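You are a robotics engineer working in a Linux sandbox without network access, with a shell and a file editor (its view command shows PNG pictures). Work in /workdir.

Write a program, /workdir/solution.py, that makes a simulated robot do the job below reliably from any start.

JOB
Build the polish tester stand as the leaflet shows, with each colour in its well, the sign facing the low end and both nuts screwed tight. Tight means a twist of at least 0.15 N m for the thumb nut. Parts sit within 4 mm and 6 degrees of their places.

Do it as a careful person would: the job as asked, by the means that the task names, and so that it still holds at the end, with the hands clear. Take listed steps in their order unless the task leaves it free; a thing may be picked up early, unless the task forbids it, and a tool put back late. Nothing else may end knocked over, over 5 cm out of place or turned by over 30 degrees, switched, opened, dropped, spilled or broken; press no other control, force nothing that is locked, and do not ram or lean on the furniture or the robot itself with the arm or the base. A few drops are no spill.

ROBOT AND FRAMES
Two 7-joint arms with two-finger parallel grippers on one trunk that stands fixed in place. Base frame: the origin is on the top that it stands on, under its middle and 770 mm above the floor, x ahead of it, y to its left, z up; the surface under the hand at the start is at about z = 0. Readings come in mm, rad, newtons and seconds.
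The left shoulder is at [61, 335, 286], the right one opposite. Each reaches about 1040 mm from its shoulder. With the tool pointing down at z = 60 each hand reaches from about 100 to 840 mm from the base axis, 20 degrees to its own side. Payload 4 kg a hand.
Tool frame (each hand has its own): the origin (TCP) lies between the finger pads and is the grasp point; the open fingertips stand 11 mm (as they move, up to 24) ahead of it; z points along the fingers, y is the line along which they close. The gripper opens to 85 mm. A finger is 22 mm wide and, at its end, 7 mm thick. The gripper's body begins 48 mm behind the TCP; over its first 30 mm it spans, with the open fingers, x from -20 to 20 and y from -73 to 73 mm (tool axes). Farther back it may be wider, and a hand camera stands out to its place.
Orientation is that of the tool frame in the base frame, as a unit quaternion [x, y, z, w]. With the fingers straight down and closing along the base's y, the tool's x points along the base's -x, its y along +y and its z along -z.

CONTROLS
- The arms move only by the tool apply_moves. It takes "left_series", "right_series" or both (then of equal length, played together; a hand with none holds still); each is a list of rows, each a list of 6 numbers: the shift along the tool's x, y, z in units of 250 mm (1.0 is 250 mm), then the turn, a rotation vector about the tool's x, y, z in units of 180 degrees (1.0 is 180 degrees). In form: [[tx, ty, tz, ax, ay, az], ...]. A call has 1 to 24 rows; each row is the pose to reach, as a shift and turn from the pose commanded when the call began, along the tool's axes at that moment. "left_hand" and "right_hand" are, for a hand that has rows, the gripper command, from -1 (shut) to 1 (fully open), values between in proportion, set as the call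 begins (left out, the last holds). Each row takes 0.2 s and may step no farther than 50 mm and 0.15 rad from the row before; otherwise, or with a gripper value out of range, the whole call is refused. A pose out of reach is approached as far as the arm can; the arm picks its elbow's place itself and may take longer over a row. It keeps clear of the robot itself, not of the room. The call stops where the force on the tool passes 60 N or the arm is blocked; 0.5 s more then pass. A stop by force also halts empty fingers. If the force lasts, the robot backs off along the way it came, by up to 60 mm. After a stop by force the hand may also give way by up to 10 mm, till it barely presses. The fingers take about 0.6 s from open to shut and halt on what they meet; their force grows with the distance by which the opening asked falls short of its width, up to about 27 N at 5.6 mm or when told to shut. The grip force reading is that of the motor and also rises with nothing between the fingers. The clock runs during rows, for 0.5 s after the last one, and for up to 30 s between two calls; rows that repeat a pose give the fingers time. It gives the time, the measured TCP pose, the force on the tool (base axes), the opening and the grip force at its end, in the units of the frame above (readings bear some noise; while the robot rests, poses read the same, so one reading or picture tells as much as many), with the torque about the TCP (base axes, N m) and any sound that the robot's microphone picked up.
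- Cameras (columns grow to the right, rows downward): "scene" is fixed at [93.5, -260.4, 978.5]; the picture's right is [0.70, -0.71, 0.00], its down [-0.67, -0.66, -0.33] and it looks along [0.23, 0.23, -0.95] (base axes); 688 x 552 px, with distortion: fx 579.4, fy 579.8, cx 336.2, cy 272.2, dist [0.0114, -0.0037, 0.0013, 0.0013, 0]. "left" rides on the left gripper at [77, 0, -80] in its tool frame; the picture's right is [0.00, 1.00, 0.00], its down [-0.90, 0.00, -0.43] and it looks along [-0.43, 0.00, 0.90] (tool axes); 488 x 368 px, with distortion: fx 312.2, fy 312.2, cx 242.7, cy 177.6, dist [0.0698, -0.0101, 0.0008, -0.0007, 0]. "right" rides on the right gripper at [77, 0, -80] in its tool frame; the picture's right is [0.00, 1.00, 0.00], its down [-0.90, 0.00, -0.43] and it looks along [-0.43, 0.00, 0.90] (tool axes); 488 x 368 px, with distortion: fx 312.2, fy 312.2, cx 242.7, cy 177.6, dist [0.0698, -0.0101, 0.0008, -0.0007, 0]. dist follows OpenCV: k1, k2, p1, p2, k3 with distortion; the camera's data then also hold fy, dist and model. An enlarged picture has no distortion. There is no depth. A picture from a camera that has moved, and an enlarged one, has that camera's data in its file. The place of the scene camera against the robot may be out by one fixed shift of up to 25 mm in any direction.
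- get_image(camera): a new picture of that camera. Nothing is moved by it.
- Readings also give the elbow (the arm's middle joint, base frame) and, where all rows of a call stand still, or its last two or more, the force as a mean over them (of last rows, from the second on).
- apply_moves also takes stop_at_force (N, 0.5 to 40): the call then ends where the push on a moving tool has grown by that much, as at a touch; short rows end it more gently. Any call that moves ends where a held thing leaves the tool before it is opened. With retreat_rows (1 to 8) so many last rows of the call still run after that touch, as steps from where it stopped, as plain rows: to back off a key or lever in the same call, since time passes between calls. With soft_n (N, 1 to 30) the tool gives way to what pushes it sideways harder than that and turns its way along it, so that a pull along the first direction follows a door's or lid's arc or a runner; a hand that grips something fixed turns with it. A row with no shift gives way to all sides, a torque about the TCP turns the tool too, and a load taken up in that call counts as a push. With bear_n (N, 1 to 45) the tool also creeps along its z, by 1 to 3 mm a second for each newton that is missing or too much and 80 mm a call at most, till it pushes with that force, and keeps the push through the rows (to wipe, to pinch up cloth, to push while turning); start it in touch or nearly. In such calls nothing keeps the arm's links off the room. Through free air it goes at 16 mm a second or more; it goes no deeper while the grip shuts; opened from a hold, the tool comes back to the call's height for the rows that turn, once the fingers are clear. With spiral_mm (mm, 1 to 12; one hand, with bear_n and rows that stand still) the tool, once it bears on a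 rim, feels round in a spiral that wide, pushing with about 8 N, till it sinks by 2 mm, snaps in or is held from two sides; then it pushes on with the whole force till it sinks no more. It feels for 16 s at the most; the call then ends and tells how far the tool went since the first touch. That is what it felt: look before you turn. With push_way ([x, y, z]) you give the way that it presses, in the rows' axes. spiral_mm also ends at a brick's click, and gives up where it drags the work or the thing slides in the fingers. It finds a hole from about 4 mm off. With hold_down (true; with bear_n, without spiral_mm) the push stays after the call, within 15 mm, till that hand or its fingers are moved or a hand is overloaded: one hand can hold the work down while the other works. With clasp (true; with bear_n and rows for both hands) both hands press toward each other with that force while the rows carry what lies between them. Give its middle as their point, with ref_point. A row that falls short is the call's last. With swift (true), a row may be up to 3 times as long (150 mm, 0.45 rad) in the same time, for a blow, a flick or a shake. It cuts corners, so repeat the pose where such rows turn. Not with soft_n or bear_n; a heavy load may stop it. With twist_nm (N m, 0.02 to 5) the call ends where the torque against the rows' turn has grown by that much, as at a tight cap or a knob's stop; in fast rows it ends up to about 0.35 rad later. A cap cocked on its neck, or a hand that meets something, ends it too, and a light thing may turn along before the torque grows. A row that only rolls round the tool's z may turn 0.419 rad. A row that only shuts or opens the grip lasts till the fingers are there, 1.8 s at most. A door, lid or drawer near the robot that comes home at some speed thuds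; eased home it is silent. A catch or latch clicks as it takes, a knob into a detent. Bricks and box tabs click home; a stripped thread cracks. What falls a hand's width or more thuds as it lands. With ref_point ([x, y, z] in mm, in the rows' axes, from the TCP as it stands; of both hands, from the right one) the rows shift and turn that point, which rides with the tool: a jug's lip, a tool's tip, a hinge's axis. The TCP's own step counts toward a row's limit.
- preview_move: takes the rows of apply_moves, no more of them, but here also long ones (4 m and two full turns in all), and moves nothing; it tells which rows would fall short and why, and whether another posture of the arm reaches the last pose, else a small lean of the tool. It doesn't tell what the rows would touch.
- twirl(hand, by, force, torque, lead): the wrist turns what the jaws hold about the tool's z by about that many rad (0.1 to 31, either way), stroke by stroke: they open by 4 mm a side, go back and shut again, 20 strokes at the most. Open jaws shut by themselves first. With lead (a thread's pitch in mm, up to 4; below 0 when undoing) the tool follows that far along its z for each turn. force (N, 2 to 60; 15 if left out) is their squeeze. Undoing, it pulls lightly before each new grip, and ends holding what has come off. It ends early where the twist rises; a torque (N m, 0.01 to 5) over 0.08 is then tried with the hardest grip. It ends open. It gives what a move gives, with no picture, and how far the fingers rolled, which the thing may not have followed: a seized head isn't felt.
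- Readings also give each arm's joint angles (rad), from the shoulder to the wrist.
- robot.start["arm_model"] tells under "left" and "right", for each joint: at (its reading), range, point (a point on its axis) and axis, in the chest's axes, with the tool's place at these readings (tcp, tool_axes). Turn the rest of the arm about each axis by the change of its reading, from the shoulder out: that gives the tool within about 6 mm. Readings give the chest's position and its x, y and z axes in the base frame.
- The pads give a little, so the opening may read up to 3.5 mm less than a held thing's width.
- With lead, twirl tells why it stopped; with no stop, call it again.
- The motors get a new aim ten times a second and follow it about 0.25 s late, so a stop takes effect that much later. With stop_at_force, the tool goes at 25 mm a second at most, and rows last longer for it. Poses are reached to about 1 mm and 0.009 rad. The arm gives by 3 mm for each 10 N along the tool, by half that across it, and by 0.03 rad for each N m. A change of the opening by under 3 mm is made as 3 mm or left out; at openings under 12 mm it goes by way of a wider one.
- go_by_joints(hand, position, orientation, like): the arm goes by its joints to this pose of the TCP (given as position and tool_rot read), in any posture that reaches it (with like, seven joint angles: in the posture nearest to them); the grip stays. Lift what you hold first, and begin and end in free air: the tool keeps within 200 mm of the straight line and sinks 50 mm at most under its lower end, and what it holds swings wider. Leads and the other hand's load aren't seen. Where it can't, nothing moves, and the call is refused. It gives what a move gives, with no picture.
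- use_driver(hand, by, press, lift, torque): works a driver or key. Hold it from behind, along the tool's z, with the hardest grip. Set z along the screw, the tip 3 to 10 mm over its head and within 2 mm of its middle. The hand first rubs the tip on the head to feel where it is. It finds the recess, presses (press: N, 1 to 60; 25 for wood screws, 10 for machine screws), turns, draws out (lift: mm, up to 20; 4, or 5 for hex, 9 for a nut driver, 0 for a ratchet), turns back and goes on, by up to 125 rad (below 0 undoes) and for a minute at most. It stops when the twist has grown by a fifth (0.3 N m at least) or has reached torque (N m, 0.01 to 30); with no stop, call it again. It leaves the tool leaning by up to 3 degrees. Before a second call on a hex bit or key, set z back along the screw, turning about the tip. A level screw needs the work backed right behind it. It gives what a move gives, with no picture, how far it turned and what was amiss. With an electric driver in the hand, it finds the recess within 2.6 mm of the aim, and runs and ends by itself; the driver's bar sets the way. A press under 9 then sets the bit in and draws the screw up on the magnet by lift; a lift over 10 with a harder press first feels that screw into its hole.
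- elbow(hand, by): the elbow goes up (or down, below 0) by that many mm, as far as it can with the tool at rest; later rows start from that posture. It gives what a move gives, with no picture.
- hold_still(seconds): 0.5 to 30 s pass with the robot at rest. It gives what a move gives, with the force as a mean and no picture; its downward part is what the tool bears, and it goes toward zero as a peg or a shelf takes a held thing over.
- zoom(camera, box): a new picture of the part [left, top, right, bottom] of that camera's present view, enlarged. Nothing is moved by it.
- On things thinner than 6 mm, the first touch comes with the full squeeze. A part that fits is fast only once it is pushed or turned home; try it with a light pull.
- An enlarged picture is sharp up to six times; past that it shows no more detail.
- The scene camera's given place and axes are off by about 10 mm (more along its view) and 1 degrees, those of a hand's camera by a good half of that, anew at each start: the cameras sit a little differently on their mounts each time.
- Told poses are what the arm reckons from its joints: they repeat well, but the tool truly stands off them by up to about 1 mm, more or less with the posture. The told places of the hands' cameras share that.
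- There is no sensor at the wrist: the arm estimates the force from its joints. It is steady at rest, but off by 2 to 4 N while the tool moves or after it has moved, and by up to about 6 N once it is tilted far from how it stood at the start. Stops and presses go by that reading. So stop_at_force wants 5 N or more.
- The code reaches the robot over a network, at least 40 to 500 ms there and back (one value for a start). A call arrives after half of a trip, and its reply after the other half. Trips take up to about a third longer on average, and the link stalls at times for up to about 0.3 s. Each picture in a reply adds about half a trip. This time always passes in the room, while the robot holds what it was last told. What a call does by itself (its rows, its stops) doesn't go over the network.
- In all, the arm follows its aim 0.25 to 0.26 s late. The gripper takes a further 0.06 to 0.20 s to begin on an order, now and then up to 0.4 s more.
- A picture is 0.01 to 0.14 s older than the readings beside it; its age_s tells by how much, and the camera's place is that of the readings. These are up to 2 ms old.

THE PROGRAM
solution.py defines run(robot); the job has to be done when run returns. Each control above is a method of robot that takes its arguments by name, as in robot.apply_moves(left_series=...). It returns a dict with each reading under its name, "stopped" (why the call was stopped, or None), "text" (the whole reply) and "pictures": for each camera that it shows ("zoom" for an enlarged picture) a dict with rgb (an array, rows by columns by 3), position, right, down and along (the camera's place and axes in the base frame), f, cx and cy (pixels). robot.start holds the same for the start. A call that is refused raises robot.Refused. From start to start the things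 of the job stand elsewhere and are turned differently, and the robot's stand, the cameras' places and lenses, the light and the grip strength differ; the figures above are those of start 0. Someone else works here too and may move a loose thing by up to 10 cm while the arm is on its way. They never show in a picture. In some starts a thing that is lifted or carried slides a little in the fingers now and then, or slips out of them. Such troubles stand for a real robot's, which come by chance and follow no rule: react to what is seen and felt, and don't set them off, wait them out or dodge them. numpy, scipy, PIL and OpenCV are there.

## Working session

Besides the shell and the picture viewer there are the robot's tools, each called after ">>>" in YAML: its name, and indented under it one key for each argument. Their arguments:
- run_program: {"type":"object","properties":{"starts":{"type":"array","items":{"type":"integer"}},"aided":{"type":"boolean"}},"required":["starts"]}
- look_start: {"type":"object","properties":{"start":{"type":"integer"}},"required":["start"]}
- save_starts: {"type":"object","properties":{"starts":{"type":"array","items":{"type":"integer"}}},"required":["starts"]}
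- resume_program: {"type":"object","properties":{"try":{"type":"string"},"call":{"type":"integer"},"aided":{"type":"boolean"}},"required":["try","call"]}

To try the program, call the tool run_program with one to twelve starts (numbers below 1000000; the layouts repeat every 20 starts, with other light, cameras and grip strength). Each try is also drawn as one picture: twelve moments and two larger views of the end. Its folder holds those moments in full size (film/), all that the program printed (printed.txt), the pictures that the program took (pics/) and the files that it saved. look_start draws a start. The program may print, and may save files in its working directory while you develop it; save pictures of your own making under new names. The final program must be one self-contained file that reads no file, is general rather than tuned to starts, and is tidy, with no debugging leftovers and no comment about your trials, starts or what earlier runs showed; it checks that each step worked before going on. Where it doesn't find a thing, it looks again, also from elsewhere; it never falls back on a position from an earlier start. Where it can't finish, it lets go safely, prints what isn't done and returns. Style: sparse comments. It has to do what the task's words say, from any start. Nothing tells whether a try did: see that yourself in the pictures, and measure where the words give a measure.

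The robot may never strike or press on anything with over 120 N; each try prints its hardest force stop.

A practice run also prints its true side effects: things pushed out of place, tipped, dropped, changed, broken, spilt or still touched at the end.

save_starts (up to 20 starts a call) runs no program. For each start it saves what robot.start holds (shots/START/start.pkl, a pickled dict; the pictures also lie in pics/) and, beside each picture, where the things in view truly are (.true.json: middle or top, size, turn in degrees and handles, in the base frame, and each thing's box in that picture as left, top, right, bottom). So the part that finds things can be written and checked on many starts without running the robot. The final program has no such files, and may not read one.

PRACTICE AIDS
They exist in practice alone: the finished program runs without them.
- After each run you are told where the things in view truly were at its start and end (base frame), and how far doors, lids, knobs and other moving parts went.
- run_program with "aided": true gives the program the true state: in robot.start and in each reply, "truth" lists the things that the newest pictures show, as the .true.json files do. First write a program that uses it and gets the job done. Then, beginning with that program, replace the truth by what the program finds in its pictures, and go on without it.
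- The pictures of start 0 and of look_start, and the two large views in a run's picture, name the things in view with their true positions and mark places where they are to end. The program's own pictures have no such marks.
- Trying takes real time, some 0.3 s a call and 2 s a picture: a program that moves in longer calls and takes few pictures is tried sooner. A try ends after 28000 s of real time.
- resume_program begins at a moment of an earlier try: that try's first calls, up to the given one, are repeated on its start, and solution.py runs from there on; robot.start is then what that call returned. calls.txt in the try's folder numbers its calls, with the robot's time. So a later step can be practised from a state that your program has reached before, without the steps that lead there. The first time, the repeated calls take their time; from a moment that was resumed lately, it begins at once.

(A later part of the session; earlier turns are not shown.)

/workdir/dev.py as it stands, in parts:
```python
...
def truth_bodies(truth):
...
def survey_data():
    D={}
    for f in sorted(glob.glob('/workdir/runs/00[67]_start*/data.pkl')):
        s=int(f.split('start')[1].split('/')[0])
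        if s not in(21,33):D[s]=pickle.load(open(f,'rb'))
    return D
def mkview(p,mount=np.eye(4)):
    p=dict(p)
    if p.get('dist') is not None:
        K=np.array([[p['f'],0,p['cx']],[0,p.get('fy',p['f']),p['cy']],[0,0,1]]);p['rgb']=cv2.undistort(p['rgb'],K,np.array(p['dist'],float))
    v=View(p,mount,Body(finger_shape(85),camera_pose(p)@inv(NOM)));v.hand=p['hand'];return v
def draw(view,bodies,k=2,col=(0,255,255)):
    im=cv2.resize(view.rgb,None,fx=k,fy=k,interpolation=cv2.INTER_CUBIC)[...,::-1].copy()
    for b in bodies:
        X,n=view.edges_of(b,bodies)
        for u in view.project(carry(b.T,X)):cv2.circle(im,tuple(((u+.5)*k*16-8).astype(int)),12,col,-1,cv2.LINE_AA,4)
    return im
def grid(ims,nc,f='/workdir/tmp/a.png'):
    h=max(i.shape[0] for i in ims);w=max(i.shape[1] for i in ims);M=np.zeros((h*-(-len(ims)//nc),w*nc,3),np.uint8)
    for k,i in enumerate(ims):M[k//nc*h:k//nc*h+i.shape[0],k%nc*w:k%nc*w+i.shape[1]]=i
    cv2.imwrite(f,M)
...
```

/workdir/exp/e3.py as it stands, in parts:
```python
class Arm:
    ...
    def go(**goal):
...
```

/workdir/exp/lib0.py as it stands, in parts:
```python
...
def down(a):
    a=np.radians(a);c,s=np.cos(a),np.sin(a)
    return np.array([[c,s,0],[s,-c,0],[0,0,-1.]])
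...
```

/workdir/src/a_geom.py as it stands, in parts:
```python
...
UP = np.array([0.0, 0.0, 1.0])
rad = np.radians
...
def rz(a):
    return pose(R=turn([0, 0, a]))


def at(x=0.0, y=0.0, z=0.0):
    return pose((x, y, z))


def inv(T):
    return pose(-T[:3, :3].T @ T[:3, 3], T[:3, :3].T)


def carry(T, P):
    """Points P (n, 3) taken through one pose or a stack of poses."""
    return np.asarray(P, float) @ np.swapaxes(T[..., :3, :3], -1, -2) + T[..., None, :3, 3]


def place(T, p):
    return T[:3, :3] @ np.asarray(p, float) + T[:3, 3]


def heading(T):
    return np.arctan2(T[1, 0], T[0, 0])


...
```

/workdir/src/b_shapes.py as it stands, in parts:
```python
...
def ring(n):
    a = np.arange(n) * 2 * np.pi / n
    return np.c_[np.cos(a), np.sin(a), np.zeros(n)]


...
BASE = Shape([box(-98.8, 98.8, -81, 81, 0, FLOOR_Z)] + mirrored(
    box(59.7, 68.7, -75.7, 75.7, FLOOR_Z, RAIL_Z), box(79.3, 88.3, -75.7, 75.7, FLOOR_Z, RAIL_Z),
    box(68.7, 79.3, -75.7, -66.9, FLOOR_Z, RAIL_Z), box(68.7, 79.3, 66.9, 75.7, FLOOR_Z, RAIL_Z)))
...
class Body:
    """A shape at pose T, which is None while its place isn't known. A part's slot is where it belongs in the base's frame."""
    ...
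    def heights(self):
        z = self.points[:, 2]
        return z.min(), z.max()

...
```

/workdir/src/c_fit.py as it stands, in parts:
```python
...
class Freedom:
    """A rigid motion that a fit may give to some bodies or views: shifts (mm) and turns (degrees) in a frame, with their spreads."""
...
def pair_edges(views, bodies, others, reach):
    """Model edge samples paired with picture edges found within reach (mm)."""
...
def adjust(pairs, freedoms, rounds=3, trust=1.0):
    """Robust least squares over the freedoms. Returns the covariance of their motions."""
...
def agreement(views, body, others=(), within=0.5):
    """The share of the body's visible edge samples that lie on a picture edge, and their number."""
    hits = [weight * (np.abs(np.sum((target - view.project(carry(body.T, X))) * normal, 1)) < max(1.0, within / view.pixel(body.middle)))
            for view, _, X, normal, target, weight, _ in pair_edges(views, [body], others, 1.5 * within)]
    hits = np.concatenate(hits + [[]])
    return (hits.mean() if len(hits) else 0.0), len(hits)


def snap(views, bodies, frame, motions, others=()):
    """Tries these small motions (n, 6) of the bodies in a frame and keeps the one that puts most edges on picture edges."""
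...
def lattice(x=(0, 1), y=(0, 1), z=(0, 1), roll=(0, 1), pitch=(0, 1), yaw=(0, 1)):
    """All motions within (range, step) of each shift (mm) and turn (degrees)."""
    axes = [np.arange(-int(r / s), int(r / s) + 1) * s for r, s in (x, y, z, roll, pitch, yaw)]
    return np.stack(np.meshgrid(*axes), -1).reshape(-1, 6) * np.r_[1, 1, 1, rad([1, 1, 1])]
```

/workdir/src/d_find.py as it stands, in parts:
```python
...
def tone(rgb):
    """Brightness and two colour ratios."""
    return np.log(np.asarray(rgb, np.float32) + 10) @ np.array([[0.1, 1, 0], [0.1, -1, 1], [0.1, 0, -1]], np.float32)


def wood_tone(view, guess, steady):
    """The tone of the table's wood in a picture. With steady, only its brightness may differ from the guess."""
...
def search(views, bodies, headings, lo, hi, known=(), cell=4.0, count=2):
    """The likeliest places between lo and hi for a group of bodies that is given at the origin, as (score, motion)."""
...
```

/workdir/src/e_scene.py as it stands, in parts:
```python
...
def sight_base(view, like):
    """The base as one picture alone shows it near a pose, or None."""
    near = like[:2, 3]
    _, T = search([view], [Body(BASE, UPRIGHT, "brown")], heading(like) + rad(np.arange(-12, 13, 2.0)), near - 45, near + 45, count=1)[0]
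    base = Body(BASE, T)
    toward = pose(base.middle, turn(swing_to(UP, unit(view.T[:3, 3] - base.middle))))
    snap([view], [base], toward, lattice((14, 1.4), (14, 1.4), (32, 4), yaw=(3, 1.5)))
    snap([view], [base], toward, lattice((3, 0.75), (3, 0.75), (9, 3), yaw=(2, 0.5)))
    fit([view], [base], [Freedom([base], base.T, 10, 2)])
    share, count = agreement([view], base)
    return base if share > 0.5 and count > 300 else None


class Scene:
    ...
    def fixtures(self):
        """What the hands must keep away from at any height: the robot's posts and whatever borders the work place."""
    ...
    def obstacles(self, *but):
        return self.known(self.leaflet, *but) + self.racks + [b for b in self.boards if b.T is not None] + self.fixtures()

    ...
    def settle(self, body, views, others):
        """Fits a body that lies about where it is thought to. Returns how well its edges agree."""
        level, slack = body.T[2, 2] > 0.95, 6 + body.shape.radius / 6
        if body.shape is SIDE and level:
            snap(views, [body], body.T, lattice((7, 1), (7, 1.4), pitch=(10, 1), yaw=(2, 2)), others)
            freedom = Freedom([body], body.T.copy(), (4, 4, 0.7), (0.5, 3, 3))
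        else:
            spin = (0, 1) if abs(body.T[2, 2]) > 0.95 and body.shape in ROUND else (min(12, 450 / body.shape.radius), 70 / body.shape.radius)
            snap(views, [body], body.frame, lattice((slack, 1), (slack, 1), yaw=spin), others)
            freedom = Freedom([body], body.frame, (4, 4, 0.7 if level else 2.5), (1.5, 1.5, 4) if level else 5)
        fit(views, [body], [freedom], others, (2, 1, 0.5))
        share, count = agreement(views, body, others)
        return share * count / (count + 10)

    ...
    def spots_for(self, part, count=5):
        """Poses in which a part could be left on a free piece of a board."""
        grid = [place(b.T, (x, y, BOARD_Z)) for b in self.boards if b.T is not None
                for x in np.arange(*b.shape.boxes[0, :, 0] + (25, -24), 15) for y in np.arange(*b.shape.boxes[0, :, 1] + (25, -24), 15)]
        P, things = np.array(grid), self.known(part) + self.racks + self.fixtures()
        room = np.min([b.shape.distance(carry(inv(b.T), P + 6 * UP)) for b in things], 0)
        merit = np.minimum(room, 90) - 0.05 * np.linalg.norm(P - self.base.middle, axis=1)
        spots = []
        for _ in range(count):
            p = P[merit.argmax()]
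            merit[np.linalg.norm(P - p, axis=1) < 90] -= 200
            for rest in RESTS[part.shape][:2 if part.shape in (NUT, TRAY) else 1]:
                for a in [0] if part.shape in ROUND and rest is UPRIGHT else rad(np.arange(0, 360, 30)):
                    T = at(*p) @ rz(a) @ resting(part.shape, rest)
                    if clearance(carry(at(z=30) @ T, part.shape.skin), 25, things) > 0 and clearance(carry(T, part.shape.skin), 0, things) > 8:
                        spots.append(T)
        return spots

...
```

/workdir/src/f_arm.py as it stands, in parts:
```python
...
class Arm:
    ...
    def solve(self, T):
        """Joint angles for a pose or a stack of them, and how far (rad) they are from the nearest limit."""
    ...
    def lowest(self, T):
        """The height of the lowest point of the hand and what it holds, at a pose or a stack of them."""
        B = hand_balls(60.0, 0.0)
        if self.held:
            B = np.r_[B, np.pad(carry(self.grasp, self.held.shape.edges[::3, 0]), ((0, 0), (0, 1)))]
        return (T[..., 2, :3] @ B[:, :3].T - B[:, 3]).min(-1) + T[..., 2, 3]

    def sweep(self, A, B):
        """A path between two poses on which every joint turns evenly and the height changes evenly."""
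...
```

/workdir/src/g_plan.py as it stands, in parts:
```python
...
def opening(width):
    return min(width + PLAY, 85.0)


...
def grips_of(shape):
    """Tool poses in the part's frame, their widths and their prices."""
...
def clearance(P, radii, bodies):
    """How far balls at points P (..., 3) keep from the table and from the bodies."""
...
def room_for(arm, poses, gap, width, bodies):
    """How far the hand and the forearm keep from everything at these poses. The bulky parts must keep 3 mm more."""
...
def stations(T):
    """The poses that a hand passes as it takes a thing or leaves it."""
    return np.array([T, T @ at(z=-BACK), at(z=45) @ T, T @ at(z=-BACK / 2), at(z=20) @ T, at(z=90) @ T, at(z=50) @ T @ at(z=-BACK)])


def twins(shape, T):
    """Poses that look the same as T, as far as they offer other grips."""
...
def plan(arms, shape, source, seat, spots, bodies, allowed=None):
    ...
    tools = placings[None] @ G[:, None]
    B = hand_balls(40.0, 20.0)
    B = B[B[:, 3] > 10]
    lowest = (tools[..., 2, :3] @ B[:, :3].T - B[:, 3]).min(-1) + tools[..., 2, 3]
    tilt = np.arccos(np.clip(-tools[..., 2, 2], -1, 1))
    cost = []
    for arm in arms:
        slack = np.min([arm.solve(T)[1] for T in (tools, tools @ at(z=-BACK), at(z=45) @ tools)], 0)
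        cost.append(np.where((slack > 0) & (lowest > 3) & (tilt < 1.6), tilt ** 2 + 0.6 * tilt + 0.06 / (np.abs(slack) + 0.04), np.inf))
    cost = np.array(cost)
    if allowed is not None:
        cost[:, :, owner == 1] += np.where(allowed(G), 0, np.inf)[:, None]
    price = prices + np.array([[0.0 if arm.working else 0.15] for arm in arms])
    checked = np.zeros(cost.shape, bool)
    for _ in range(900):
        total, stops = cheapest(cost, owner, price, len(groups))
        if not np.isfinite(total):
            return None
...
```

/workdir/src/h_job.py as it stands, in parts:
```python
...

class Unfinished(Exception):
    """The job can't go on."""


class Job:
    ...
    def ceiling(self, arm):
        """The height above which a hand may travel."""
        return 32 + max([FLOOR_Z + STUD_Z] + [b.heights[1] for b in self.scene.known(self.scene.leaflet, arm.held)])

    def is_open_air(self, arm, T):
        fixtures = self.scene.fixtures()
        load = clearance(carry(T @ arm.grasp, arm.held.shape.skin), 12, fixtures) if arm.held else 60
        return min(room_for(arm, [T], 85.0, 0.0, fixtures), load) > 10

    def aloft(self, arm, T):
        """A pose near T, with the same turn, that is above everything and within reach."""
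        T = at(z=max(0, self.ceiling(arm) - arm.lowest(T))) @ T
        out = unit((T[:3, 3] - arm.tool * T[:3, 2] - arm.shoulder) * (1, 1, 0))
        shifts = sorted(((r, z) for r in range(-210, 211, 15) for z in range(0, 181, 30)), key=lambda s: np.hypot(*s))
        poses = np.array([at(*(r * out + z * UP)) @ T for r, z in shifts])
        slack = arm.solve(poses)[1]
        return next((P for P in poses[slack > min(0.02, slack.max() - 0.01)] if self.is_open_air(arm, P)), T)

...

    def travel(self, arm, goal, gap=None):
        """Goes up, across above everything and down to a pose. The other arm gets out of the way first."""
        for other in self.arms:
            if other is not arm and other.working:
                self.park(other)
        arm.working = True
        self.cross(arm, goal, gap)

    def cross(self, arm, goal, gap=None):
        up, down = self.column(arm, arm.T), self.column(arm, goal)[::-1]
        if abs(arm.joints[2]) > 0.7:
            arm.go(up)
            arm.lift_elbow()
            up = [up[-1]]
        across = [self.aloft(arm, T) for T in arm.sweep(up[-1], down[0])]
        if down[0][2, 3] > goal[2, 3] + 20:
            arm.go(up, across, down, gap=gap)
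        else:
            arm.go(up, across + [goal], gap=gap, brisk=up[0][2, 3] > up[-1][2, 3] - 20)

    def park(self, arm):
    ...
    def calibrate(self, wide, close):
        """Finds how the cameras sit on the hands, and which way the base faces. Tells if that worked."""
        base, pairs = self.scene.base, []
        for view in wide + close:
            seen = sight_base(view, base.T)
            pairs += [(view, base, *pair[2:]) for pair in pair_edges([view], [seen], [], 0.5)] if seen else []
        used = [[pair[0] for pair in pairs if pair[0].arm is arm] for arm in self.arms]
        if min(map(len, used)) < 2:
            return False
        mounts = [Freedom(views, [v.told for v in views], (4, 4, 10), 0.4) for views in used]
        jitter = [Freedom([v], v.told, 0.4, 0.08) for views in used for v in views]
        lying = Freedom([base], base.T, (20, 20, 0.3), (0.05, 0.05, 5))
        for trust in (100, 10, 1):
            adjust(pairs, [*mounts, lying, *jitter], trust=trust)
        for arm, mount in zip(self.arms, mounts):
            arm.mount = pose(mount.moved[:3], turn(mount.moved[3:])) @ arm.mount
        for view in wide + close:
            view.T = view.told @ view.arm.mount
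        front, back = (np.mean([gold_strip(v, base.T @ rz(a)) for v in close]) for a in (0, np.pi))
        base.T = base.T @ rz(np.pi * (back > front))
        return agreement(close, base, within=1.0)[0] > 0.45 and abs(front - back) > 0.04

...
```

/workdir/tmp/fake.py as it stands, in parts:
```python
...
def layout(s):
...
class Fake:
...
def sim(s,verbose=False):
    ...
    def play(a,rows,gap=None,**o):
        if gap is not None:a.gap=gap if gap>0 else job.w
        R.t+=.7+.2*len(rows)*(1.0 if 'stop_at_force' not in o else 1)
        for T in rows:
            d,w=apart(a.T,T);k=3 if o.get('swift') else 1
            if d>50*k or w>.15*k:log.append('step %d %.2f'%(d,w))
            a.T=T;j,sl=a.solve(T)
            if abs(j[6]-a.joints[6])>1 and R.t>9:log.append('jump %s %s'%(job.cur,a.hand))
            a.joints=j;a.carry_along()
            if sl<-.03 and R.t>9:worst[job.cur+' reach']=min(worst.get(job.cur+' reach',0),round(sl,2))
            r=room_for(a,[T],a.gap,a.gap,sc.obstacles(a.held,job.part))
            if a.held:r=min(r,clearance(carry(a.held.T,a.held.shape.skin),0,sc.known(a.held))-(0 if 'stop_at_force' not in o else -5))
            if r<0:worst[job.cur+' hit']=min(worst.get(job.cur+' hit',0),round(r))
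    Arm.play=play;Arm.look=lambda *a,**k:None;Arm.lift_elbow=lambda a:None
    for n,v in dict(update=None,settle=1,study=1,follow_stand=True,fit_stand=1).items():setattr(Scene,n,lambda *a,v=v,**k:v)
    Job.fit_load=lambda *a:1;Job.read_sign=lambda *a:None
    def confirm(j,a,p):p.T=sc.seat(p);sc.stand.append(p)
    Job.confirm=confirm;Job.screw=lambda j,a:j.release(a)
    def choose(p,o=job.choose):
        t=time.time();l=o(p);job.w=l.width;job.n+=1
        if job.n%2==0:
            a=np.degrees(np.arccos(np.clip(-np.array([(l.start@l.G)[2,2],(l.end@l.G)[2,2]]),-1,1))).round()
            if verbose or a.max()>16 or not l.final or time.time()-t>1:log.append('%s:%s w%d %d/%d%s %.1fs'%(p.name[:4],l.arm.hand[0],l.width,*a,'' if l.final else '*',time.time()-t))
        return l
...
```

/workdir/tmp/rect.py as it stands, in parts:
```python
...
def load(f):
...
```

View /workdir/tmp/a.png

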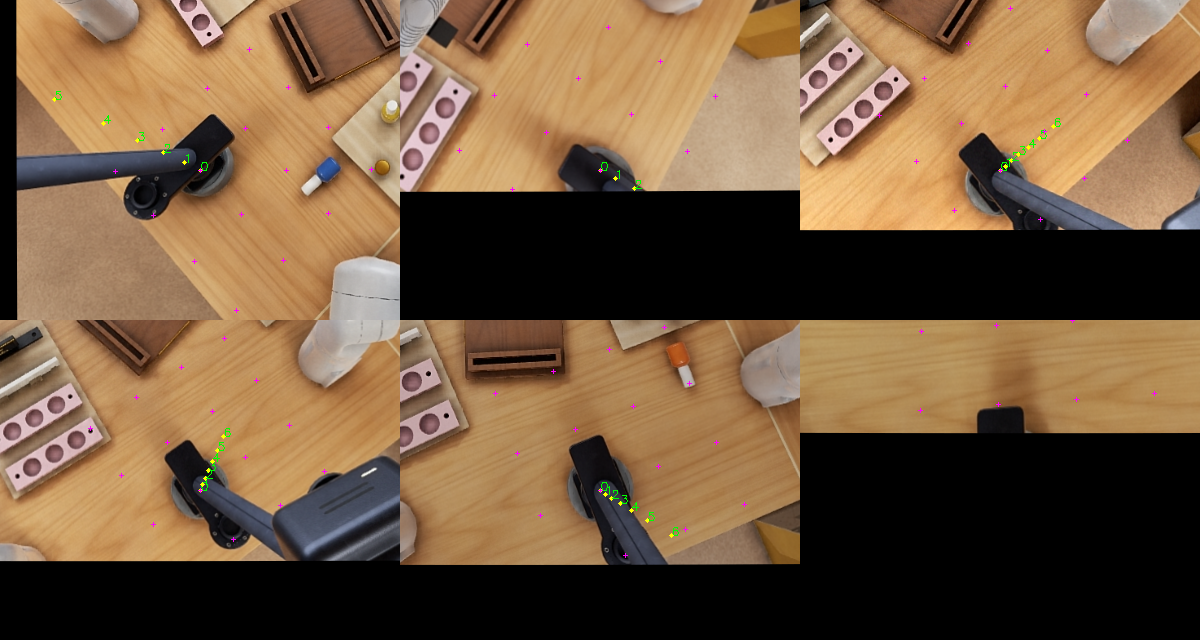

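```bash
cd /workdir; sed -i 's/^MAST = .*/MAST = Shape([box(-100, 88, -55, 55, 0, 110), box(-300, 15, -20, 20, 0, 1000)])/' src/b_shapes.py
cat > tmp/t9.py <<'E'
exec(open('dev.py').read())
D=survey_data();M=pickle.load(open('tmp/mounts.pkl','rb'))
for s in (28,5,23,37):
    P,tr=D[s];TB=truth_bodies(tr);B=[b for b in TB if b.shape is BASE][0]
    V=[mkview(p) for p in P[:10]];W={}
    for v in V:
        v.wood=wood_tone(v,W.get(v.hand,tone(WOOD)),v.hand in W);W.setdefault(v.hand,v.wood)
    out=[]
    for v in V:
        b=sight_base(v,B.T)
        if b:
            exp=v.told@inv(v.told@M[s][v.hand])@B.T
            d=(b.middle-place(exp,BASE.middle))@v.T[:3,:3]
            out.append('%s%s %.2f t%.1f'%(v.hand[0],d.round(0).astype(int),agreement([v],b)[0],np.degrees(np.arccos(b.T[2,2]))))
    print(s,*out)
E
python3 tmp/t9.py; time python3 tmp/fake.py 2>&1 | sed 's/np.float64//g' | sed -E "s/'(red |oran|yell|gree|blue|purp) hit': -2,? ?//g" | cut -c1-400
```

```text
28 l[-1  0  1] 0.74 t0.1 l[ 2 10 -4] 0.53 t1.5 l[ 2 -1  0] 0.83 t0.1 l[ 1 -1  0] 0.81 t0.3 l[ 0 -1 -1] 0.87 t0.3 r[-2 -1  0] 0.79 t0.6 r[-2  2  1] 0.78 t0.3 r[1 2 0] 0.81 t0.2
5 l[-1  0  1] 0.78 t0.9 r[-8 11 40] 0.63 t2.7 l[5 9 1] 0.66 t1.2 l[1 0 0] 0.84 t0.4 l[1 1 1] 0.74 t0.5 l[0 0 0] 0.82 t0.5 r[ 0 -1  0] 0.86 t0.1 r[-1  0  0] 0.82 t0.6 r[0 1 0] 0.84 t0.2
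23 l[-3 -2 -3] 0.75 t3.0 r[ 0 -3 -1] 0.79 t0.7 r[ 0 10 -1] 0.75 t0.6 l[0 1 0] 0.84 t0.3 l[ 0 -1  0] 0.84 t0.4 l[ 1 -1  0] 0.87 t0.7 r[1 0 0] 0.80 t0.1 r[ 1 -2 -1] 0.89 t0.8 r[ 0 -2  0] 0.81 t0.5
37 l[0 0 1] 0.81 t0.7 r[1 0 0] 0.86 t0.3 l[0 3 1] 0.80 t2.4 l[1 0 0] 0.84 t0.6 l[-1  0  0] 0.87 t0.6 l[ 0 -1 -1] 0.80 t0.2 r[-1  0  0] 0.86 t0.6 r[0 1 0] 0.81 t0.6 r[1 0 0] 0.81 t0.6
blue tester: there is no way to take it
0 t=426 FAIL blue tester AttributeError("'NoneType' object has no attribute 'rgb'") | nut:l w25 45/45* 1.7s | nut:l w25 30/60* 0.4s {}
Traceback (most recent call last):
  File "/workdir/tmp/fake.py", line 57, in <module>
    for s in map(int,sys.argv[1:]) if sys.argv[1:] else range(20):sim(s,len(sys.argv)==2)
                                                                  ~~~^^^^^^^^^^^^^^^^^^^^
  File "/workdir/tmp/fake.py", line 12, in sim
    st,TB,L=layout(s);R=Fake(st);job=Job(R);sc=job.scene;log=[];worst={}
            ~~~~~~^^^
  File "/workdir/tmp/fake.py", line 7, in layout
    return st,truth_bodies(tr),[t for l in tr for t in l if t['name']=='leaflet'][0]
                               ~~~~~~~~~~~~~~~~~~~~~~~~~~~~~~~~~~~~~~~~~~~~~~~~~~^^^
IndexError: list index out of range
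real	0m11.256s
user	0m11.369s
sys	0m0.092s
```

```bash
cd /workdir; python3 - <<'E'
s=open('src/h_job.py').read()
a=s.index("        base, pairs = self.scene.base, []");b=s.index("        for arm, mount in zip(self.arms, mounts):")
s=s[:a]+'''        base, pairs = self.scene.base, []
        for view in close:
            seen = sight_base(view, base.T)
            pairs += [(view, base, *pair[2:]) for pair in pair_edges([view], [seen], [], 0.5)] if seen else []
        if any(sum(pair[0].arm is arm for pair in pairs) < 2 for arm in self.arms):
            return False
        groups = [[v for v in wide + close if v.arm is arm] for arm in self.arms]
        mounts = [Freedom(views, [v.told for v in views], (4, 4, 10), 0.4) for views in groups]
        freedoms = [*mounts, Freedom([base], base.T, (20, 20, 0.3), (0.05, 0.05, 5)), *(Freedom([v], v.told, 0.4, 0.08) for v in wide + close)]
        for trust in (100, 10, 1):
            adjust(pairs, freedoms, trust=trust)
        fit(wide + close, [base], freedoms, reaches=(3, 2, 1, 0.6))
'''+s[b:]
open('src/h_job.py','w').write(s)
s=open('tmp/fake.py').read()
s=s.replace("[t for l in tr for t in l if t['name']=='leaflet'][0]","([t for l in tr for t in l if t['name']=='leaflet']+[dict(centre=[690,0],yaw=-90)])[0]")
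s=s.replace("Job.fit_load=","Job.seek=lambda *a:1/0;Job.fit_load=")
open('tmp/fake.py','w').write(s)
E
python3 tmp/t5.py 2>&1 | sed 's/np.float64//g; s/gold \[[^]]*\]//; s/sign 0.*//'
cat > tmp/t10.py <<'E'
exec(open('tmp/fake.py').read().split("if __name__")[0])
st,TB,L=layout(0);job=Job(Fake(st));b=[x for x in TB if 'blue' in x.name][0];b.T=at(z=-b.heights[0])@b.T;print(b.T)
G,W,Pr=grips_of(BOTTLE);T=twins(BOTTLE,b.T)[0]
for g,w in zip(G,W):
    tool=T@g
    if tool[2,2]<-.2 and g[1,1]>0:
        print(w,g[:3,3].round(),tool[:3,2].round(1),[('%.2f'%a.solve(stations(tool)[:3])[1].min(),'%.1f'%room_for(a,stations(tool),opening(w),w,job.scene.fixtures())) for a in job.arms])
E
python3 tmp/t10.py | head -50
```

```text
0 1.8s True 1100111111 11 0 -> 0.4 0.1 mount diff [(0.6), (0.2)]  0.89 nut!6
16 1.7s True 1110111111 7 1 -> 0.3 0.1 mount diff [(0.3), (0.2)]  0.91 bra!2
5 1.8s True 1110111111 12 2 -> 0.7 0.1 mount diff [(0.1), (0.8)]  0.86 gre!2
6 1.6s True 0101111111 5 0 -> 0.7 0.1 mount diff [(1.4), (0.1)]  0.91 sig!6 sid!2 sid!2 nut!999
23 1.7s True 1101111111 8 0 -> 0.9 0.0 mount diff [(0.9), (1.5)]  0.87 ora!5 sid!2 sid!2 
24 1.6s True 1101111111 8 1 -> 0.3 0.2 mount diff [(0.8), (0.2)]  0.89 sid!3 sid!3 
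28 1.6s False 1010111111 9 0 -> 2.7 0.3 mount diff [(3.0), (3.0)]  0.41 tra!3 tra!4 sig!2 gre!2 blu!2 sid!3 sid!3 bra!3 nut!3 
29 1.7s True 0101111111 8 8 -> 1.0 0.0 mount diff [(0.1), (0.4)]  0.86 sid!2 sid!2 nut!6 
30 1.9s True 1110111111 7 0 -> 0.9 0.4 mount diff [(0.1), (0.3)]  0.88 bra!2 
32 1.7s True 1110111111 6 0 -> 1.4 0.1 mount diff [(0.1), (0.3)]  0.90 bra!3 
35 1.7s True 0101111111 9 0 -> 0.6 0.3 mount diff [(0.4), (0.5)]  0.84 nut!2 
37 1.9s True 1110111111 5 0 -> 0.1 0.2 mount diff [(0.1), (0.1)]  0.75 bra!3 nut!6 
38 1.7s True 0100111111 15 1 -> 0.9 0.2 mount diff [(0.1), (0.2)]  0.86 
39 1.6s True 1101111111 11 2 -> 0.4 0.3 mount diff [(0.1), (1.2)]  0.88 pur!3 
[[  -0.03    0.     -1.    161.98]
 [  -1.     -0.      0.03 -156.26]
 [   0.      1.      0.     15.49]
 [   0.      0.      0.      1.  ]]
18 [ 3.  0. 69.] [ 1.  -0.  -0.3] [('-0.04', '-72.0'), ('-0.49', '-58.2')]
18 [ 6.  0. 68.] [ 0.9 -0.  -0.5] [('0.01', '-74.4'), ('-0.43', '-27.4')]
18 [ 8.  0. 66.] [ 0.7 -0.  -0.7] [('0.11', '-74.3'), ('-0.32', '0.7')]
18 [10.  0. 64.] [ 0.5 -0.  -0.9] [('0.25', '-74.4'), ('-0.13', '0.9')]
18 [11.  0. 61.] [ 0.3 -0.  -1. ] [('0.43', '-45.0'), ('-0.23', '1.8')]
18 [12.  0. 58.] [ 0.  0. -1.] [('0.41', '3.5'), ('-0.74', '3.5')]
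18 [11.  0. 55.] [-0.3  0.  -1. ] [('0.53', '1.8'), ('-0.12', '1.8')]
18 [10.  0. 52.] [-0.5  0.  -0.9] [('0.52', '0.9'), ('-0.20', '0.9')]
18 [ 8.  0. 50.] [-0.7  0.  -0.7] [('0.38', '0.7'), ('-0.21', '0.7')]
18 [ 5.  0. 76.] [ 1.  -0.  -0.3] [('-0.05', '-74.1'), ('-0.50', '-56.3')]
18 [ 9.  0. 74.] [ 0.9 -0.  -0.5] [('0.00', '-73.6'), ('-0.44', '-23.9')]
18 [13.  0. 71.] [ 0.7 -0.  -0.7] [('0.10', '-71.3'), ('-0.33', '5.6')]
18 [16.  0. 67.] [ 0.5 -0.  -0.9] [('0.24', '-71.6'), ('-0.13', '6.9')]
18 [18.  0. 63.] [ 0.3 -0.  -1. ] [('0.42', '-46.1'), ('-0.22', '8.6')]
18 [19.  0. 58.] [ 0.  0. -1.] [('0.42', '10.5'), ('-0.74', '10.5')]
18 [18.  0. 53.] [-0.3  0.  -1. ] [('0.55', '8.6'), ('-0.21', '8.6')]
18 [16.  0. 49.] [-0.5  0.  -0.9] [('0.53', '6.9'), ('-0.20', '6.9')]
31 [ 3.  0. 31.] [ 1.  -0.  -0.3] [('0.02', '-62.9'), ('-0.43', '-57.9')]
31 [ 6.  0. 30.] [ 0.9 -0.  -0.5] [('0.08', '-68.9'), ('-0.36', '-26.9')]
31 [ 9.  0. 28.] [ 0.7 -0.  -0.7] [('0.18', '-74.8'), ('-0.23', '-7.6')]
31 [11.  0. 25.] [ 0.5 -0.  -0.9] [('0.33', '-73.9'), ('-0.19', '-6.0')]
31 [12.  0. 22.] [ 0.3 -0.  -1. ] [('0.41', '-17.5'), ('-0.24', '3.8')]
31 [13.  0. 19.] [ 0.  0. -1.] [('0.42', '5.5'), ('-0.74', '5.5')]
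31 [12.  0. 16.] [-0.3  0.  -1. ] [('0.58', '3.8'), ('-0.12', '3.8')]
31 [11.  0. 13.] [-0.5  0.  -0.9] [('0.51', '2.6'), ('-0.13', '2.6')]
31 [ 9.  0. 10.] [-0.7  0.  -0.7] [('0.39', '2.1'), ('-0.16', '2.1')]
31 [6. 0. 8.] [-0.9  0.  -0.5] [('0.34', '2.2'), ('-0.18', '2.2')]
31 [3. 0. 7.] [-1.   0.  -0.3] [('0.09', '-24.9'), ('-0.19', '-24.9')]
31 [ 5.  0. 37.] [ 1.  -0.  -0.3] [('0.01', '-64.6'), ('-0.44', '-56.4')]
31 [ 9.  0. 35.] [ 0.9 -0.  -0.5] [('0.07', '-71.0'), ('-0.38', '-23.9')]
31 [13.  0. 32.] [ 0.7 -0.  -0.7] [('0.17', '-73.2'), ('-0.24', '-0.6')]
31 [16.  0. 28.] [ 0.5 -0.  -0.9] [('0.32', '-73.7'), ('-0.19', '3.8')]
31 [18.  0. 24.] [ 0.3 -0.  -1. ] [('0.42', '-18.6'), ('-0.24', '9.6')]
31 [19.  0. 19.] [ 0.  0. -1.] [('0.44', '11.5'), ('-0.74', '11.5')]
31 [18.  0. 14.] [-0.3  0.  -1. ] [('0.59', '9.6'), ('-0.05', '9.6')]
31 [16.  0. 10.] [-0.5  0.  -0.9] [('0.51', '7.8'), ('-0.11', '7.8')]
31 [13.  0.  6.] [-0.7  0.  -0.7] [('0.39', '6.3'), ('-0.15', '6.3')]
31 [9. 0. 3.] [-0.9  0.  -0.5] [('0.33', '5.2'), ('-0.17', '5.2')]
31 [5. 0. 1.] [-1.   0.  -0.3] [('0.07', '-23.4'), ('-0.18', '-23.4')]
```

```bash
cd /workdir; sed -i 's/for rest in RESTS\[part.shape\]\[:2 if part.shape in (NUT, TRAY) else 1\]:/for rest in RESTS[part.shape][:2]:/' src/e_scene.py
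cat > tmp/t9.py <<'E'
exec(open('dev.py').read())
D=survey_data();M=pickle.load(open('tmp/mounts.pkl','rb'));rng=np.random.default_rng(0);bad=0;n=0;t=time.time()
for s in D:
    P,tr=D[s];TB=truth_bodies(tr);B=[b for b in TB if b.shape is BASE][0]
    V=[mkview(p) for p in P[:10]];W={}
    for v in V:
        v.wood=wood_tone(v,W.get(v.hand,tone(WOOD)),v.hand in W);W.setdefault(v.hand,v.wood)
    out=[]
    for v in V[4:]:
      for k in range(3):
        b=sight_base(v,at(*rng.normal(0,8,2))@B.T@rz(rng.normal(0,.06)));n+=1
        if b:
            exp=v.told@inv(v.told@M[s][v.hand])@B.T
            d=(b.middle-place(exp,BASE.middle))@v.T[:3,:3]
            if abs(d).max()>4:out.append('%s%s %.2f t%.1f'%(v.hand[0],d.round(0).astype(int),agreement([v],b)[0],np.degrees(np.arccos(b.T[2,2]))))
        else:out.append('none')
    if out:print(s,*out)
print(n,time.time()-t)
E
python3 tmp/t9.py; time python3 tmp/fake.py 2>&1 | sed 's/np.float64//g' | sed -E "s/'(red |oran|yell|gree|blue|purp) hit': -2,? ?//g" | cut -c1-400
```

```text
28 l[10 -9  0] 0.71 t0.3 l[1 6 2] 0.74 t0.3 l[1 6 2] 0.74 t0.3 l[1 6 2] 0.74 t0.3
252 20.244208574295044
0 t=485 blue:l w18 0/0* 1.1s | blue:l w18 45/45 0.1s | nut:l w25 45/45* 1.6s | nut:l w25 30/60* 0.4s {}
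1 t=441 nut:l w25 15/15* 0.6s | nut:l w25 15/15* 0.5s {}
2 t=407 side:l w10 30/30 0.0s {'side reach': (-0.19), }
3 t=481 oran:l w18 15/15* 1.0s | oran:l w18 45/45 0.0s | nut:r w25 15/15* 0.5s | nut:r w25 15/15* 0.5s {'side hit': -2, 'oran reach': (-0.3), }
4 t=486 oran:l w18 15/15* 1.2s | oran:r w18 45/45 0.1s | nut:r w25 15/15* 0.7s | nut:r w25 15/15* 0.7s {}
5 t=431 oran:r w18 21/30 0.1s | gree:l w18 0/0* 1.2s | gree:l w18 60/30 0.1s {'side reach': (-0.3), }
6 t=510 sign:r w80 8/8* 1.0s | sign:r w80 53/45 0.0s | nut:l w25 15/15* 0.5s | nut:r w25 15/15* 0.5s {'nut hit': -16}
7 t=390  {}
8 t=381  {}
9 t=434 nut:l w25 15/15* 0.5s | nut:l w25 30/30* 0.6s {'side hit': -1, 'nut hit': -16}
10 t=388  {'nut reach': (-0.07)}
11 t=445 nut:l w25 15/15* 0.6s | nut:r w25 15/15* 0.7s {'side hit': -23, }
12 t=392  {'side reach': (-0.3), }
13 t=445 nut:r w25 45/45* 1.5s | nut:r w25 45/45* 1.1s {'side reach': (-0.3), }
14 t=453 nut:l w25 15/15* 0.5s | nut:r w25 15/15* 0.5s {'oran reach': (-0.3), 'yell reach': (-0.11), }
15 t=471 nut:l w25 15/15* 0.6s | nut:r w25 15/15* 0.6s {'oran hit': -9, 'oran reach': (-0.1), 'nut hit': -28}
16 t=394 red :l w18 11/60 0.0s {'tray reach': (-0.3), }
17 t=500 side:l w10 30/30 0.0s | oran:l w18 0/0* 1.1s | oran:l w18 45/45 0.1s | nut:l w25 45/45* 1.6s | nut:l w25 30/60* 0.4s {'side reach': (-0.19), }
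18 t=503 gree:r w18 0/0* 1.1s | gree:r w18 45/45 0.1s | nut:r w25 15/15* 0.6s | nut:r w25 15/15* 0.6s {}
19 t=475 purp:l w18 15/15* 2.8s | purp:r w18 45/45* 1.0s | nut:r w25 15/15* 0.5s {}
real	3m2.173s
user	3m0.953s
sys	0m0.483s
```

```bash
cd /workdir; python3 - <<'E'
s=open('tmp/fake.py').read()
s=s.replace("            if r<0:worst","""            if verbose and (r<-2.5 or sl<-.03) and R.t>9:
                who=[b.name or [k for k,v in globals().items() if v is b.shape][:1] for b in sc.obstacles(a.held,job.part) if room_for(a,[T],a.gap,a.gap,[b])<0 or (a.held and clearance(carry(a.held.T,a.held.shape.skin),0,[b])<0)]
                print(job.cur,a.hand,bool(a.held),[f.name for f in __import__('traceback').extract_stack()][-5:-2],T[:3,3].round(),T[:3,2].round(1),'r%.0f s%.2f'%(r,sl),j.round(1),who)
            if r<0:worst""")
s=s.replace("if verbose or a.max()","if a.max()").replace("len(sys.argv)==2","len(sys.argv)>1")
open('tmp/fake.py','w').write(s)
E
python3 tmp/fake.py 11 15 6 2 12 2>&1 | cut -c1-200 | head -50
cat > tmp/t9b.py <<'E'
exec(open('dev.py').read())
D=survey_data();P,tr=D[28];TB=truth_bodies(tr);B=[b for b in TB if b.shape is BASE][0];ims=[]
w=wood_tone(mkview(P[0]),tone(WOOD),False)
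for p in P[4:7]:
    v=mkview(p);v.wood=wood_tone(v,w,True);b=sight_base(v,B.T)
    near=B.T[:2,3];T=search([v],[Body(BASE,UPRIGHT,'brown')],heading(B.T)+rad(np.arange(-12,13,2.)),near-45,near+45,count=1)[0]
    print(T[0],T[1][:2,3]-near,b.T[:3,3]-B.T[:3,3])
    ims+=[draw(v,[b],1)]
grid(ims,3)
E
python3 tmp/t9b.py
```

```text
11 t=445 nut:l w25 15/15* 0.6s | nut:r w25 15/15* 0.7s {'side hit': -23, 'red  hit': -2, 'oran hit': -2, 'yell hit': -2, 'gree hit': -2, 'blue hit': -2, 'purp hit': -2}
oran left False ['take', 'travel', 'cross'] [ 163. -287.  217.] [ 0.  0. -1.] r-9 s0.56 [-1.4  0.8 -0.   0.9  0.   1.4 -0.4] [['SHOULDER_POST']]
oran left False ['take', 'travel', 'cross'] [ 175. -360.  182.] [ 0.  0. -1.] r13 s-0.04 [-1.4  1.2 -0.   0.3  0.   1.7 -0.4] []
oran left True ['insert', 'travel', 'cross'] [ 174. -356.  203.] [ 0.  0. -1.] r13 s-0.10 [-1.4  1.2 -0.   0.2  0.   1.8 -0.4] []
oran left True ['insert', 'travel', 'cross'] [ 167. -312.  266.] [ 0.  0. -1.] r-6 s0.21 [-1.4  0.9 -0.   0.5  0.   1.7 -0.4] [['SHOULDER_POST']]
nut left False ['take', 'travel', 'cross'] [ 136. -329.  264.] [-0.2 -0.2 -1. ] r-10 s0.52 [-1.4  0.8 -0.   0.8 -0.2  1.4 -2.1] [['SHOULDER_POST']]
nut left False ['take', 'travel', 'cross'] [ 142. -354.  233.] [-0.2 -0.2 -1. ] r-9 s0.43 [-1.4  0.9 -0.   0.7 -0.2  1.4 -2.1] [['SHOULDER_POST']]
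nut left False ['take', 'travel', 'cross'] [ 147. -379.  203.] [-0.2 -0.2 -1. ] r-7 s0.31 [-1.4  1.  -0.   0.6 -0.2  1.4 -2.1] [['SHOULDER_POST']]
nut left True ['put_down', 'travel', 'cross'] [ 144. -404.  167.] [-0.2 -0.2 -1. ] r-4 s0.18 [-1.4  1.1 -0.   0.5 -0.2  1.4 -2.1] [['SHOULDER_POST']]
nut left True ['put_down', 'travel', 'cross'] [ 137. -371.  193.] [-0.2 -0.2 -1. ] r-16 s0.42 [-1.4  1.  -0.   0.7 -0.2  1.3 -2.1] [['SHOULDER_POST']]
nut left True ['put_down', 'travel', 'cross'] [ 130. -338.  219.] [-0.2 -0.2 -1. ] r-20 s0.59 [-1.4  0.8 -0.   0.9 -0.2  1.3 -2.1] [['SHOULDER_POST']]
nut left True ['put_down', 'travel', 'cross'] [ 123. -305.  245.] [-0.2 -0.2 -1. ] r-28 s0.72 [-1.4  0.7 -0.   1.  -0.2  1.3 -2.1] [['SHOULDER_POST']]
nut left True ['put_down', 'travel', 'cross'] [ 116. -272.  270.] [-0.2 -0.2 -1. ] r-3 s0.73 [-1.4  0.6 -0.   1.1 -0.2  1.3 -2.1] [['SHOULDER_POST']]
15 t=471 nut:l w25 15/15* 0.6s | nut:r w25 15/15* 0.6s {'red  hit': -2, 'oran hit': -9, 'oran reach': np.float64(-0.1), 'yell hit': -2, 'gree hit': -2, 'blue hit': -2, 'purp hit': -2, 'nut hit': -28}
nut left False ['take', 'travel', 'cross'] [ 160. -341.  219.] [-0.1 -0.2 -1. ] r-13 s0.69 [-1.4  0.8 -0.   1.  -0.1  1.1  0.5] [['SHOULDER_POST']]
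nut left False ['take', 'travel', 'cross'] [ 166. -372.  196.] [-0.1 -0.2 -1. ] r-8 s0.55 [-1.4  0.9 -0.   0.9 -0.1  1.2  0.5] [['SHOULDER_POST']]
nut left True ['put_down', 'travel', 'cross'] [ 163. -380.  191.] [-0.1 -0.2 -1. ] r-6 s0.51 [-1.4  0.9 -0.   0.8 -0.1  1.2  0.5] [['SHOULDER_POST']]
nut left True ['put_down', 'travel', 'cross'] [ 157. -350.  218.] [-0.1 -0.2 -1. ] r-16 s0.65 [-1.4  0.8 -0.   0.9 -0.1  1.1  0.5] [['SHOULDER_POST']]
nut left True ['put_down', 'travel', 'cross'] [ 151. -319.  244.] [-0.1 -0.2 -1. ] r-7 s0.72 [-1.4  0.7 -0.   1.1 -0.1  1.1  0.5] [['SHOULDER_POST']]
6 t=510 sign:r w80 8/8* 1.0s | sign:r w80 53/45 0.0s | nut:l w25 15/15* 0.5s | nut:r w25 15/15* 0.5s {'red  hit': -2, 'oran hit': -2, 'yell hit': -2, 'gree hit': -2, 'blue hit': -2, 'purp hit': -2, 'n
side left True ['insert', 'travel', 'cross'] [ 405. -331.  274.] [ 0.5  0.  -0.9] r60 s-0.19 [-1.3  1.2 -0.   0.1  0.5  1.7  2. ] []
2 t=407 side:l w10 30/30 0.0s {'side reach': np.float64(-0.19), 'red  hit': -2, 'oran hit': -2, 'yell hit': -2, 'gree hit': -2, 'blue hit': -2, 'purp hit': -2}
side left True ['insert', 'travel', 'cross'] [ 460. -230.  240.] [ 0.  0. -1.] r36 s-0.30 [-1.   1.2 -0.   0.   0.   1.9  2.2] []
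side left True ['insert', 'travel', 'cross'] [ 455. -223.  278.] [ 0.  0. -1.] r54 s-0.30 [-1.   1.2 -0.   0.   0.   2.   2.2] []
side left True ['insert', 'travel', 'cross'] [ 440. -202.  309.] [ 0.  0. -1.] r60 s-0.15 [-1.   1.  -0.   0.2  0.   2.   2.2] []
12 t=392  {'side reach': np.float64(-0.3), 'red  hit': -2, 'oran hit': -2, 'yell hit': -2, 'gree hit': -2, 'blue hit': -2, 'purp hit': -2}
0.7603514194488525 [-1. -1.] [ 0.71 -1.65  4.08]
0.7358063459396362 [3. 3.] [2.71 1.58 3.58]
0.6996603608131409 [-5.  3.] [1.94 2.81 4.54]
```

View /workdir/tmp/a.png

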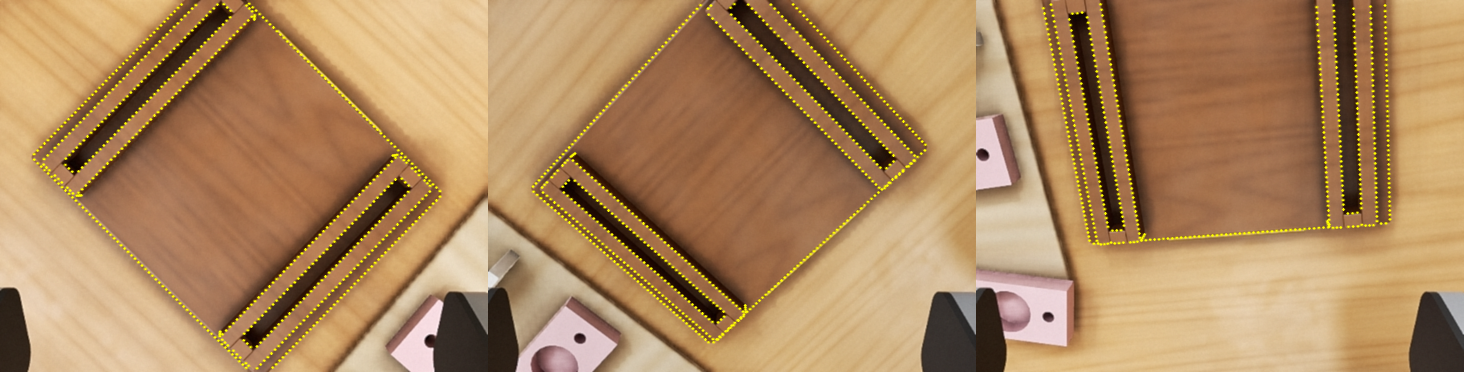

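```bash
cd /workdir; python3 - <<'E'
s=open('src/e_scene.py').read()
s=s.replace('''    fit([view], [base], [Freedom([base], base.T, 10, 2)])
''','''    fit([view], [base], [Freedom([base], base.T, 10, 2)], reaches=(2, 1))
    snap([view], [base], base.T, lattice((12, 0.6), (12, 0.6)))
    fit([view], [base], [Freedom([base], base.T, 10, 2)], reaches=(2, 1, 0.5))
''')
s=s.replace('''            freedom = Freedom([body], body.T.copy(), (4, 4, 0.7), (0.5, 3, 3))
''','''            freedom = body.T, (4, 4, 0.7), (0.5, 3, 3)
''').replace('''            freedom = Freedom([body], body.frame, (4, 4, 0.7 if level else 2.5), (1.5, 1.5, 4) if level else 5)
        fit(views, [body], [freedom], others, (2, 1, 0.5))
''','''            freedom = body.frame, (4, 4, 0.7 if level else 2.5), (1.5, 1.5, 4) if level else 5
        fit(views, [body], [Freedom([body], *freedom)], others, (2, 1, 0.5))
        if body.shape not in ROUND:
            snap(views, [body], body.T, lattice(**{"y" if body.shape is SIDE else "x": (slack, 0.4)}), others)
            fit(views, [body], [Freedom([body], body.frame, 0.5, 0.3)], others, (1, 0.5))
''')
open('src/e_scene.py','w').write(s)
s=open('src/h_job.py').read()
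a=s.index("    def aloft(self, arm, T):");b=s.index("    def travel(")
s=s[:a]+'''    def eased(self, arm, T, shifts):
        """Pose T with the first of these shifts that brings it within reach and into open air."""
        poses = np.repeat(T[None], len(shifts), 0)
        poses[:, :3, 3] += shifts
        slack = arm.solve(poses)[1]
        return next((P for P in poses[slack > min(0.02, slack.max() - 0.01)] if self.is_open_air(arm, P)), T)

    def column(self, arm, T):
        """The way up from pose T to above everything, as straight as the arm's reach allows."""
        rise = self.ceiling(arm) - arm.lowest(T)
        path, steps = [T], int(np.ceil(max(rise - 1, 0) / 45))
        for _ in range(steps):
            path.append(self.eased(arm, at(z=rise / steps) @ path[-1], SIDESTEPS))
        return path

    def aloft(self, arm, T):
        return self.column(arm, T)[-1]

'''+s[b:]
s=s.replace('''        across = [self.aloft(arm, T) for T in arm.sweep(up[-1], down[0])]
''','''        across = [self.eased(arm, at(z=max(0, self.ceiling(arm) - arm.lowest(T))) @ T, DETOURS) for T in arm.sweep(up[-1], down[0])[1:-1]]
''').replace('''        if down[0][2, 3] > goal[2, 3] + 20:
            arm.go(up, across, down, gap=gap)
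        else:
            arm.go(up, across + [goal], gap=gap, brisk=up[0][2, 3] > up[-1][2, 3] - 20)
''','''        arm.go(up, across + down[:1], down, gap=gap, brisk=len(up) == len(down) == 1)
''')
s=s.replace('''

class Unfinished(''','''SIDESTEPS = np.concatenate([np.zeros((1, 3))] + [r * ring(12) for r in range(8, 100, 8)])
DETOURS = np.array(sorted((p + z * UP for p in 2 * SIDESTEPS for z in range(0, 181, 30)), key=np.linalg.norm))


class Unfinished(''')
open('src/h_job.py','w').write(s)
s=open('src/g_plan.py').read()
s=s.replace('''        cost.append(np.where((slack > 0) & (lowest > 3) & (tilt < 1.6), tilt ** 2 + 0.6 * tilt + 0.06 / (np.abs(slack) + 0.04), np.inf))
''','''        ease = tilt ** 2 + 0.6 * tilt + 0.06 / (np.abs(slack) + 0.04) + 0.8 * (arm.solve(at(z=170) @ tools)[1] < 0)
        cost.append(np.where((slack > 0) & (lowest > 3) & (tilt < 1.6), ease, np.inf))
''')
open('src/g_plan.py','w').write(s)
E
python3 tmp/t9.py; python3 tmp/t5.py 2>&1 | sed 's/np.float64//g; s/gold \[[^]]*\]//; s/sign 0.*//' & python3 tmp/fake.py > tmp/f.txt 2>&1; wait;  sed 's/np.float64//g' tmp/f.txt | sed -E "s/'(red |oran|yell|gree|blue|purp) hit': -2,? ?//g" | cut -c1-400
```

```text
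252 29.1706383228302
0 2.5s True 1100111111 11 0 -> 0.4 0.1 mount diff [(0.6), (0.2)]  0.89 nut!6
16 2.5s True 1110111111 7 1 -> 0.3 0.1 mount diff [(0.3), (0.2)]  0.92 bra!2
5 2.3s True 1110111111 12 2 -> 0.7 0.1 mount diff [(0.1), (0.8)]  0.86 gre!2
6 3.0s True 0101111111 5 0 -> 0.7 0.1 mount diff [(1.4), (0.1)]  0.91 sig!7 sid!2 sid!2 nut!999
23 2.2s True 1101111111 8 0 -> 0.9 0.0 mount diff [(0.9), (1.5)]  0.87 ora!5 sid!2 sid!2 
24 2.4s True 1101111111 8 1 -> 0.3 0.2 mount diff [(0.8), (0.2)]  0.89 sid!3 sid!3 
28 4.2s True 1110111111 9 0 -> 1.5 0.3 mount diff [(2.0), (2.7)]  0.69 sid!2 sid!2 nut!2 
29 2.2s True 0101111111 8 8 -> 1.0 0.0 mount diff [(0.1), (0.4)]  0.85 sid!2 sid!2 nut!6 
30 4.4s True 1110111111 7 0 -> 0.9 0.4 mount diff [(0.1), (0.3)]  0.88 bra!3 
32 4.1s True 1110111111 6 0 -> 1.4 0.1 mount diff [(0.1), (0.3)]  0.90 bra!3 
35 4.3s True 1101111111 9 0 -> 0.6 0.3 mount diff [(0.4), (0.6)]  0.84 nut!2 
37 4.1s True 1110111111 5 0 -> 0.1 0.2 mount diff [(0.0), (0.1)]  0.75 bra!3 nut!6 
38 2.2s True 1100111111 15 1 -> 0.9 0.2 mount diff [(0.1), (0.1)]  0.86 
39 2.4s True 1101111111 11 2 -> 0.4 0.3 mount diff [(0.1), (1.2)]  0.88 pur!3 
0 t=485 blue:l w18 0/0* 1.3s | blue:l w18 45/45 0.1s | nut:l w25 45/45* 2.6s | nut:l w25 30/60* 0.5s {}
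1 t=452 nut:l w25 15/15* 0.7s | nut:r w25 15/15* 0.7s {}
2 t=395  {}
3 t=474 oran:r w18 30/30* 1.7s | oran:r w18 45/45 0.1s | nut:r w25 15/15* 1.1s | nut:r w25 15/15* 0.8s {'side hit': -2, }
4 t=486 oran:l w18 15/15* 1.2s | oran:r w18 45/45 0.1s | nut:r w25 15/15* 0.9s | nut:r w25 15/15* 0.7s {}
5 t=431 oran:r w18 21/30 0.1s | gree:l w18 0/0* 1.1s | gree:l w18 60/30 0.1s {}
6 t=504 sign:r w80 8/8* 1.5s | sign:l w80 38/60 0.0s | nut:l w25 15/15* 0.6s | nut:r w25 15/15* 0.7s {}
7 t=390  {}
8 t=381  {}
9 t=433 nut:l w25 15/15* 0.7s | nut:l w25 30/30* 0.7s {'side hit': -16, }
10 t=388  {}
11 t=450 nut:r w25 15/15* 0.5s | nut:r w25 15/15* 0.8s {'side hit': -35, }
12 t=395  {}
13 t=445 nut:r w25 45/45* 1.6s | nut:r w25 45/45* 1.2s {}
14 t=447 nut:l w25 15/15* 0.6s | nut:r w25 15/15* 0.6s {}
15 t=459 nut:l w25 30/30* 1.0s | nut:r w25 15/15* 0.6s {}
16 t=394 red :l w18 11/60 0.1s {}
17 t=489 oran:l w18 0/0* 1.2s | oran:l w18 45/45 0.1s | nut:l w25 45/45* 1.5s | nut:l w25 30/60* 0.4s {}
18 t=489 gree:r w18 0/0* 1.1s | gree:r w18 45/45 0.1s | nut:r w25 15/15* 0.5s | nut:r w25 15/15* 0.6s {'side hit': -8, }
19 t=470 purp:r w31 0/0* 2.7s | purp:r w18 45/45* 1.9s | nut:r w25 15/15* 0.4s {}
```

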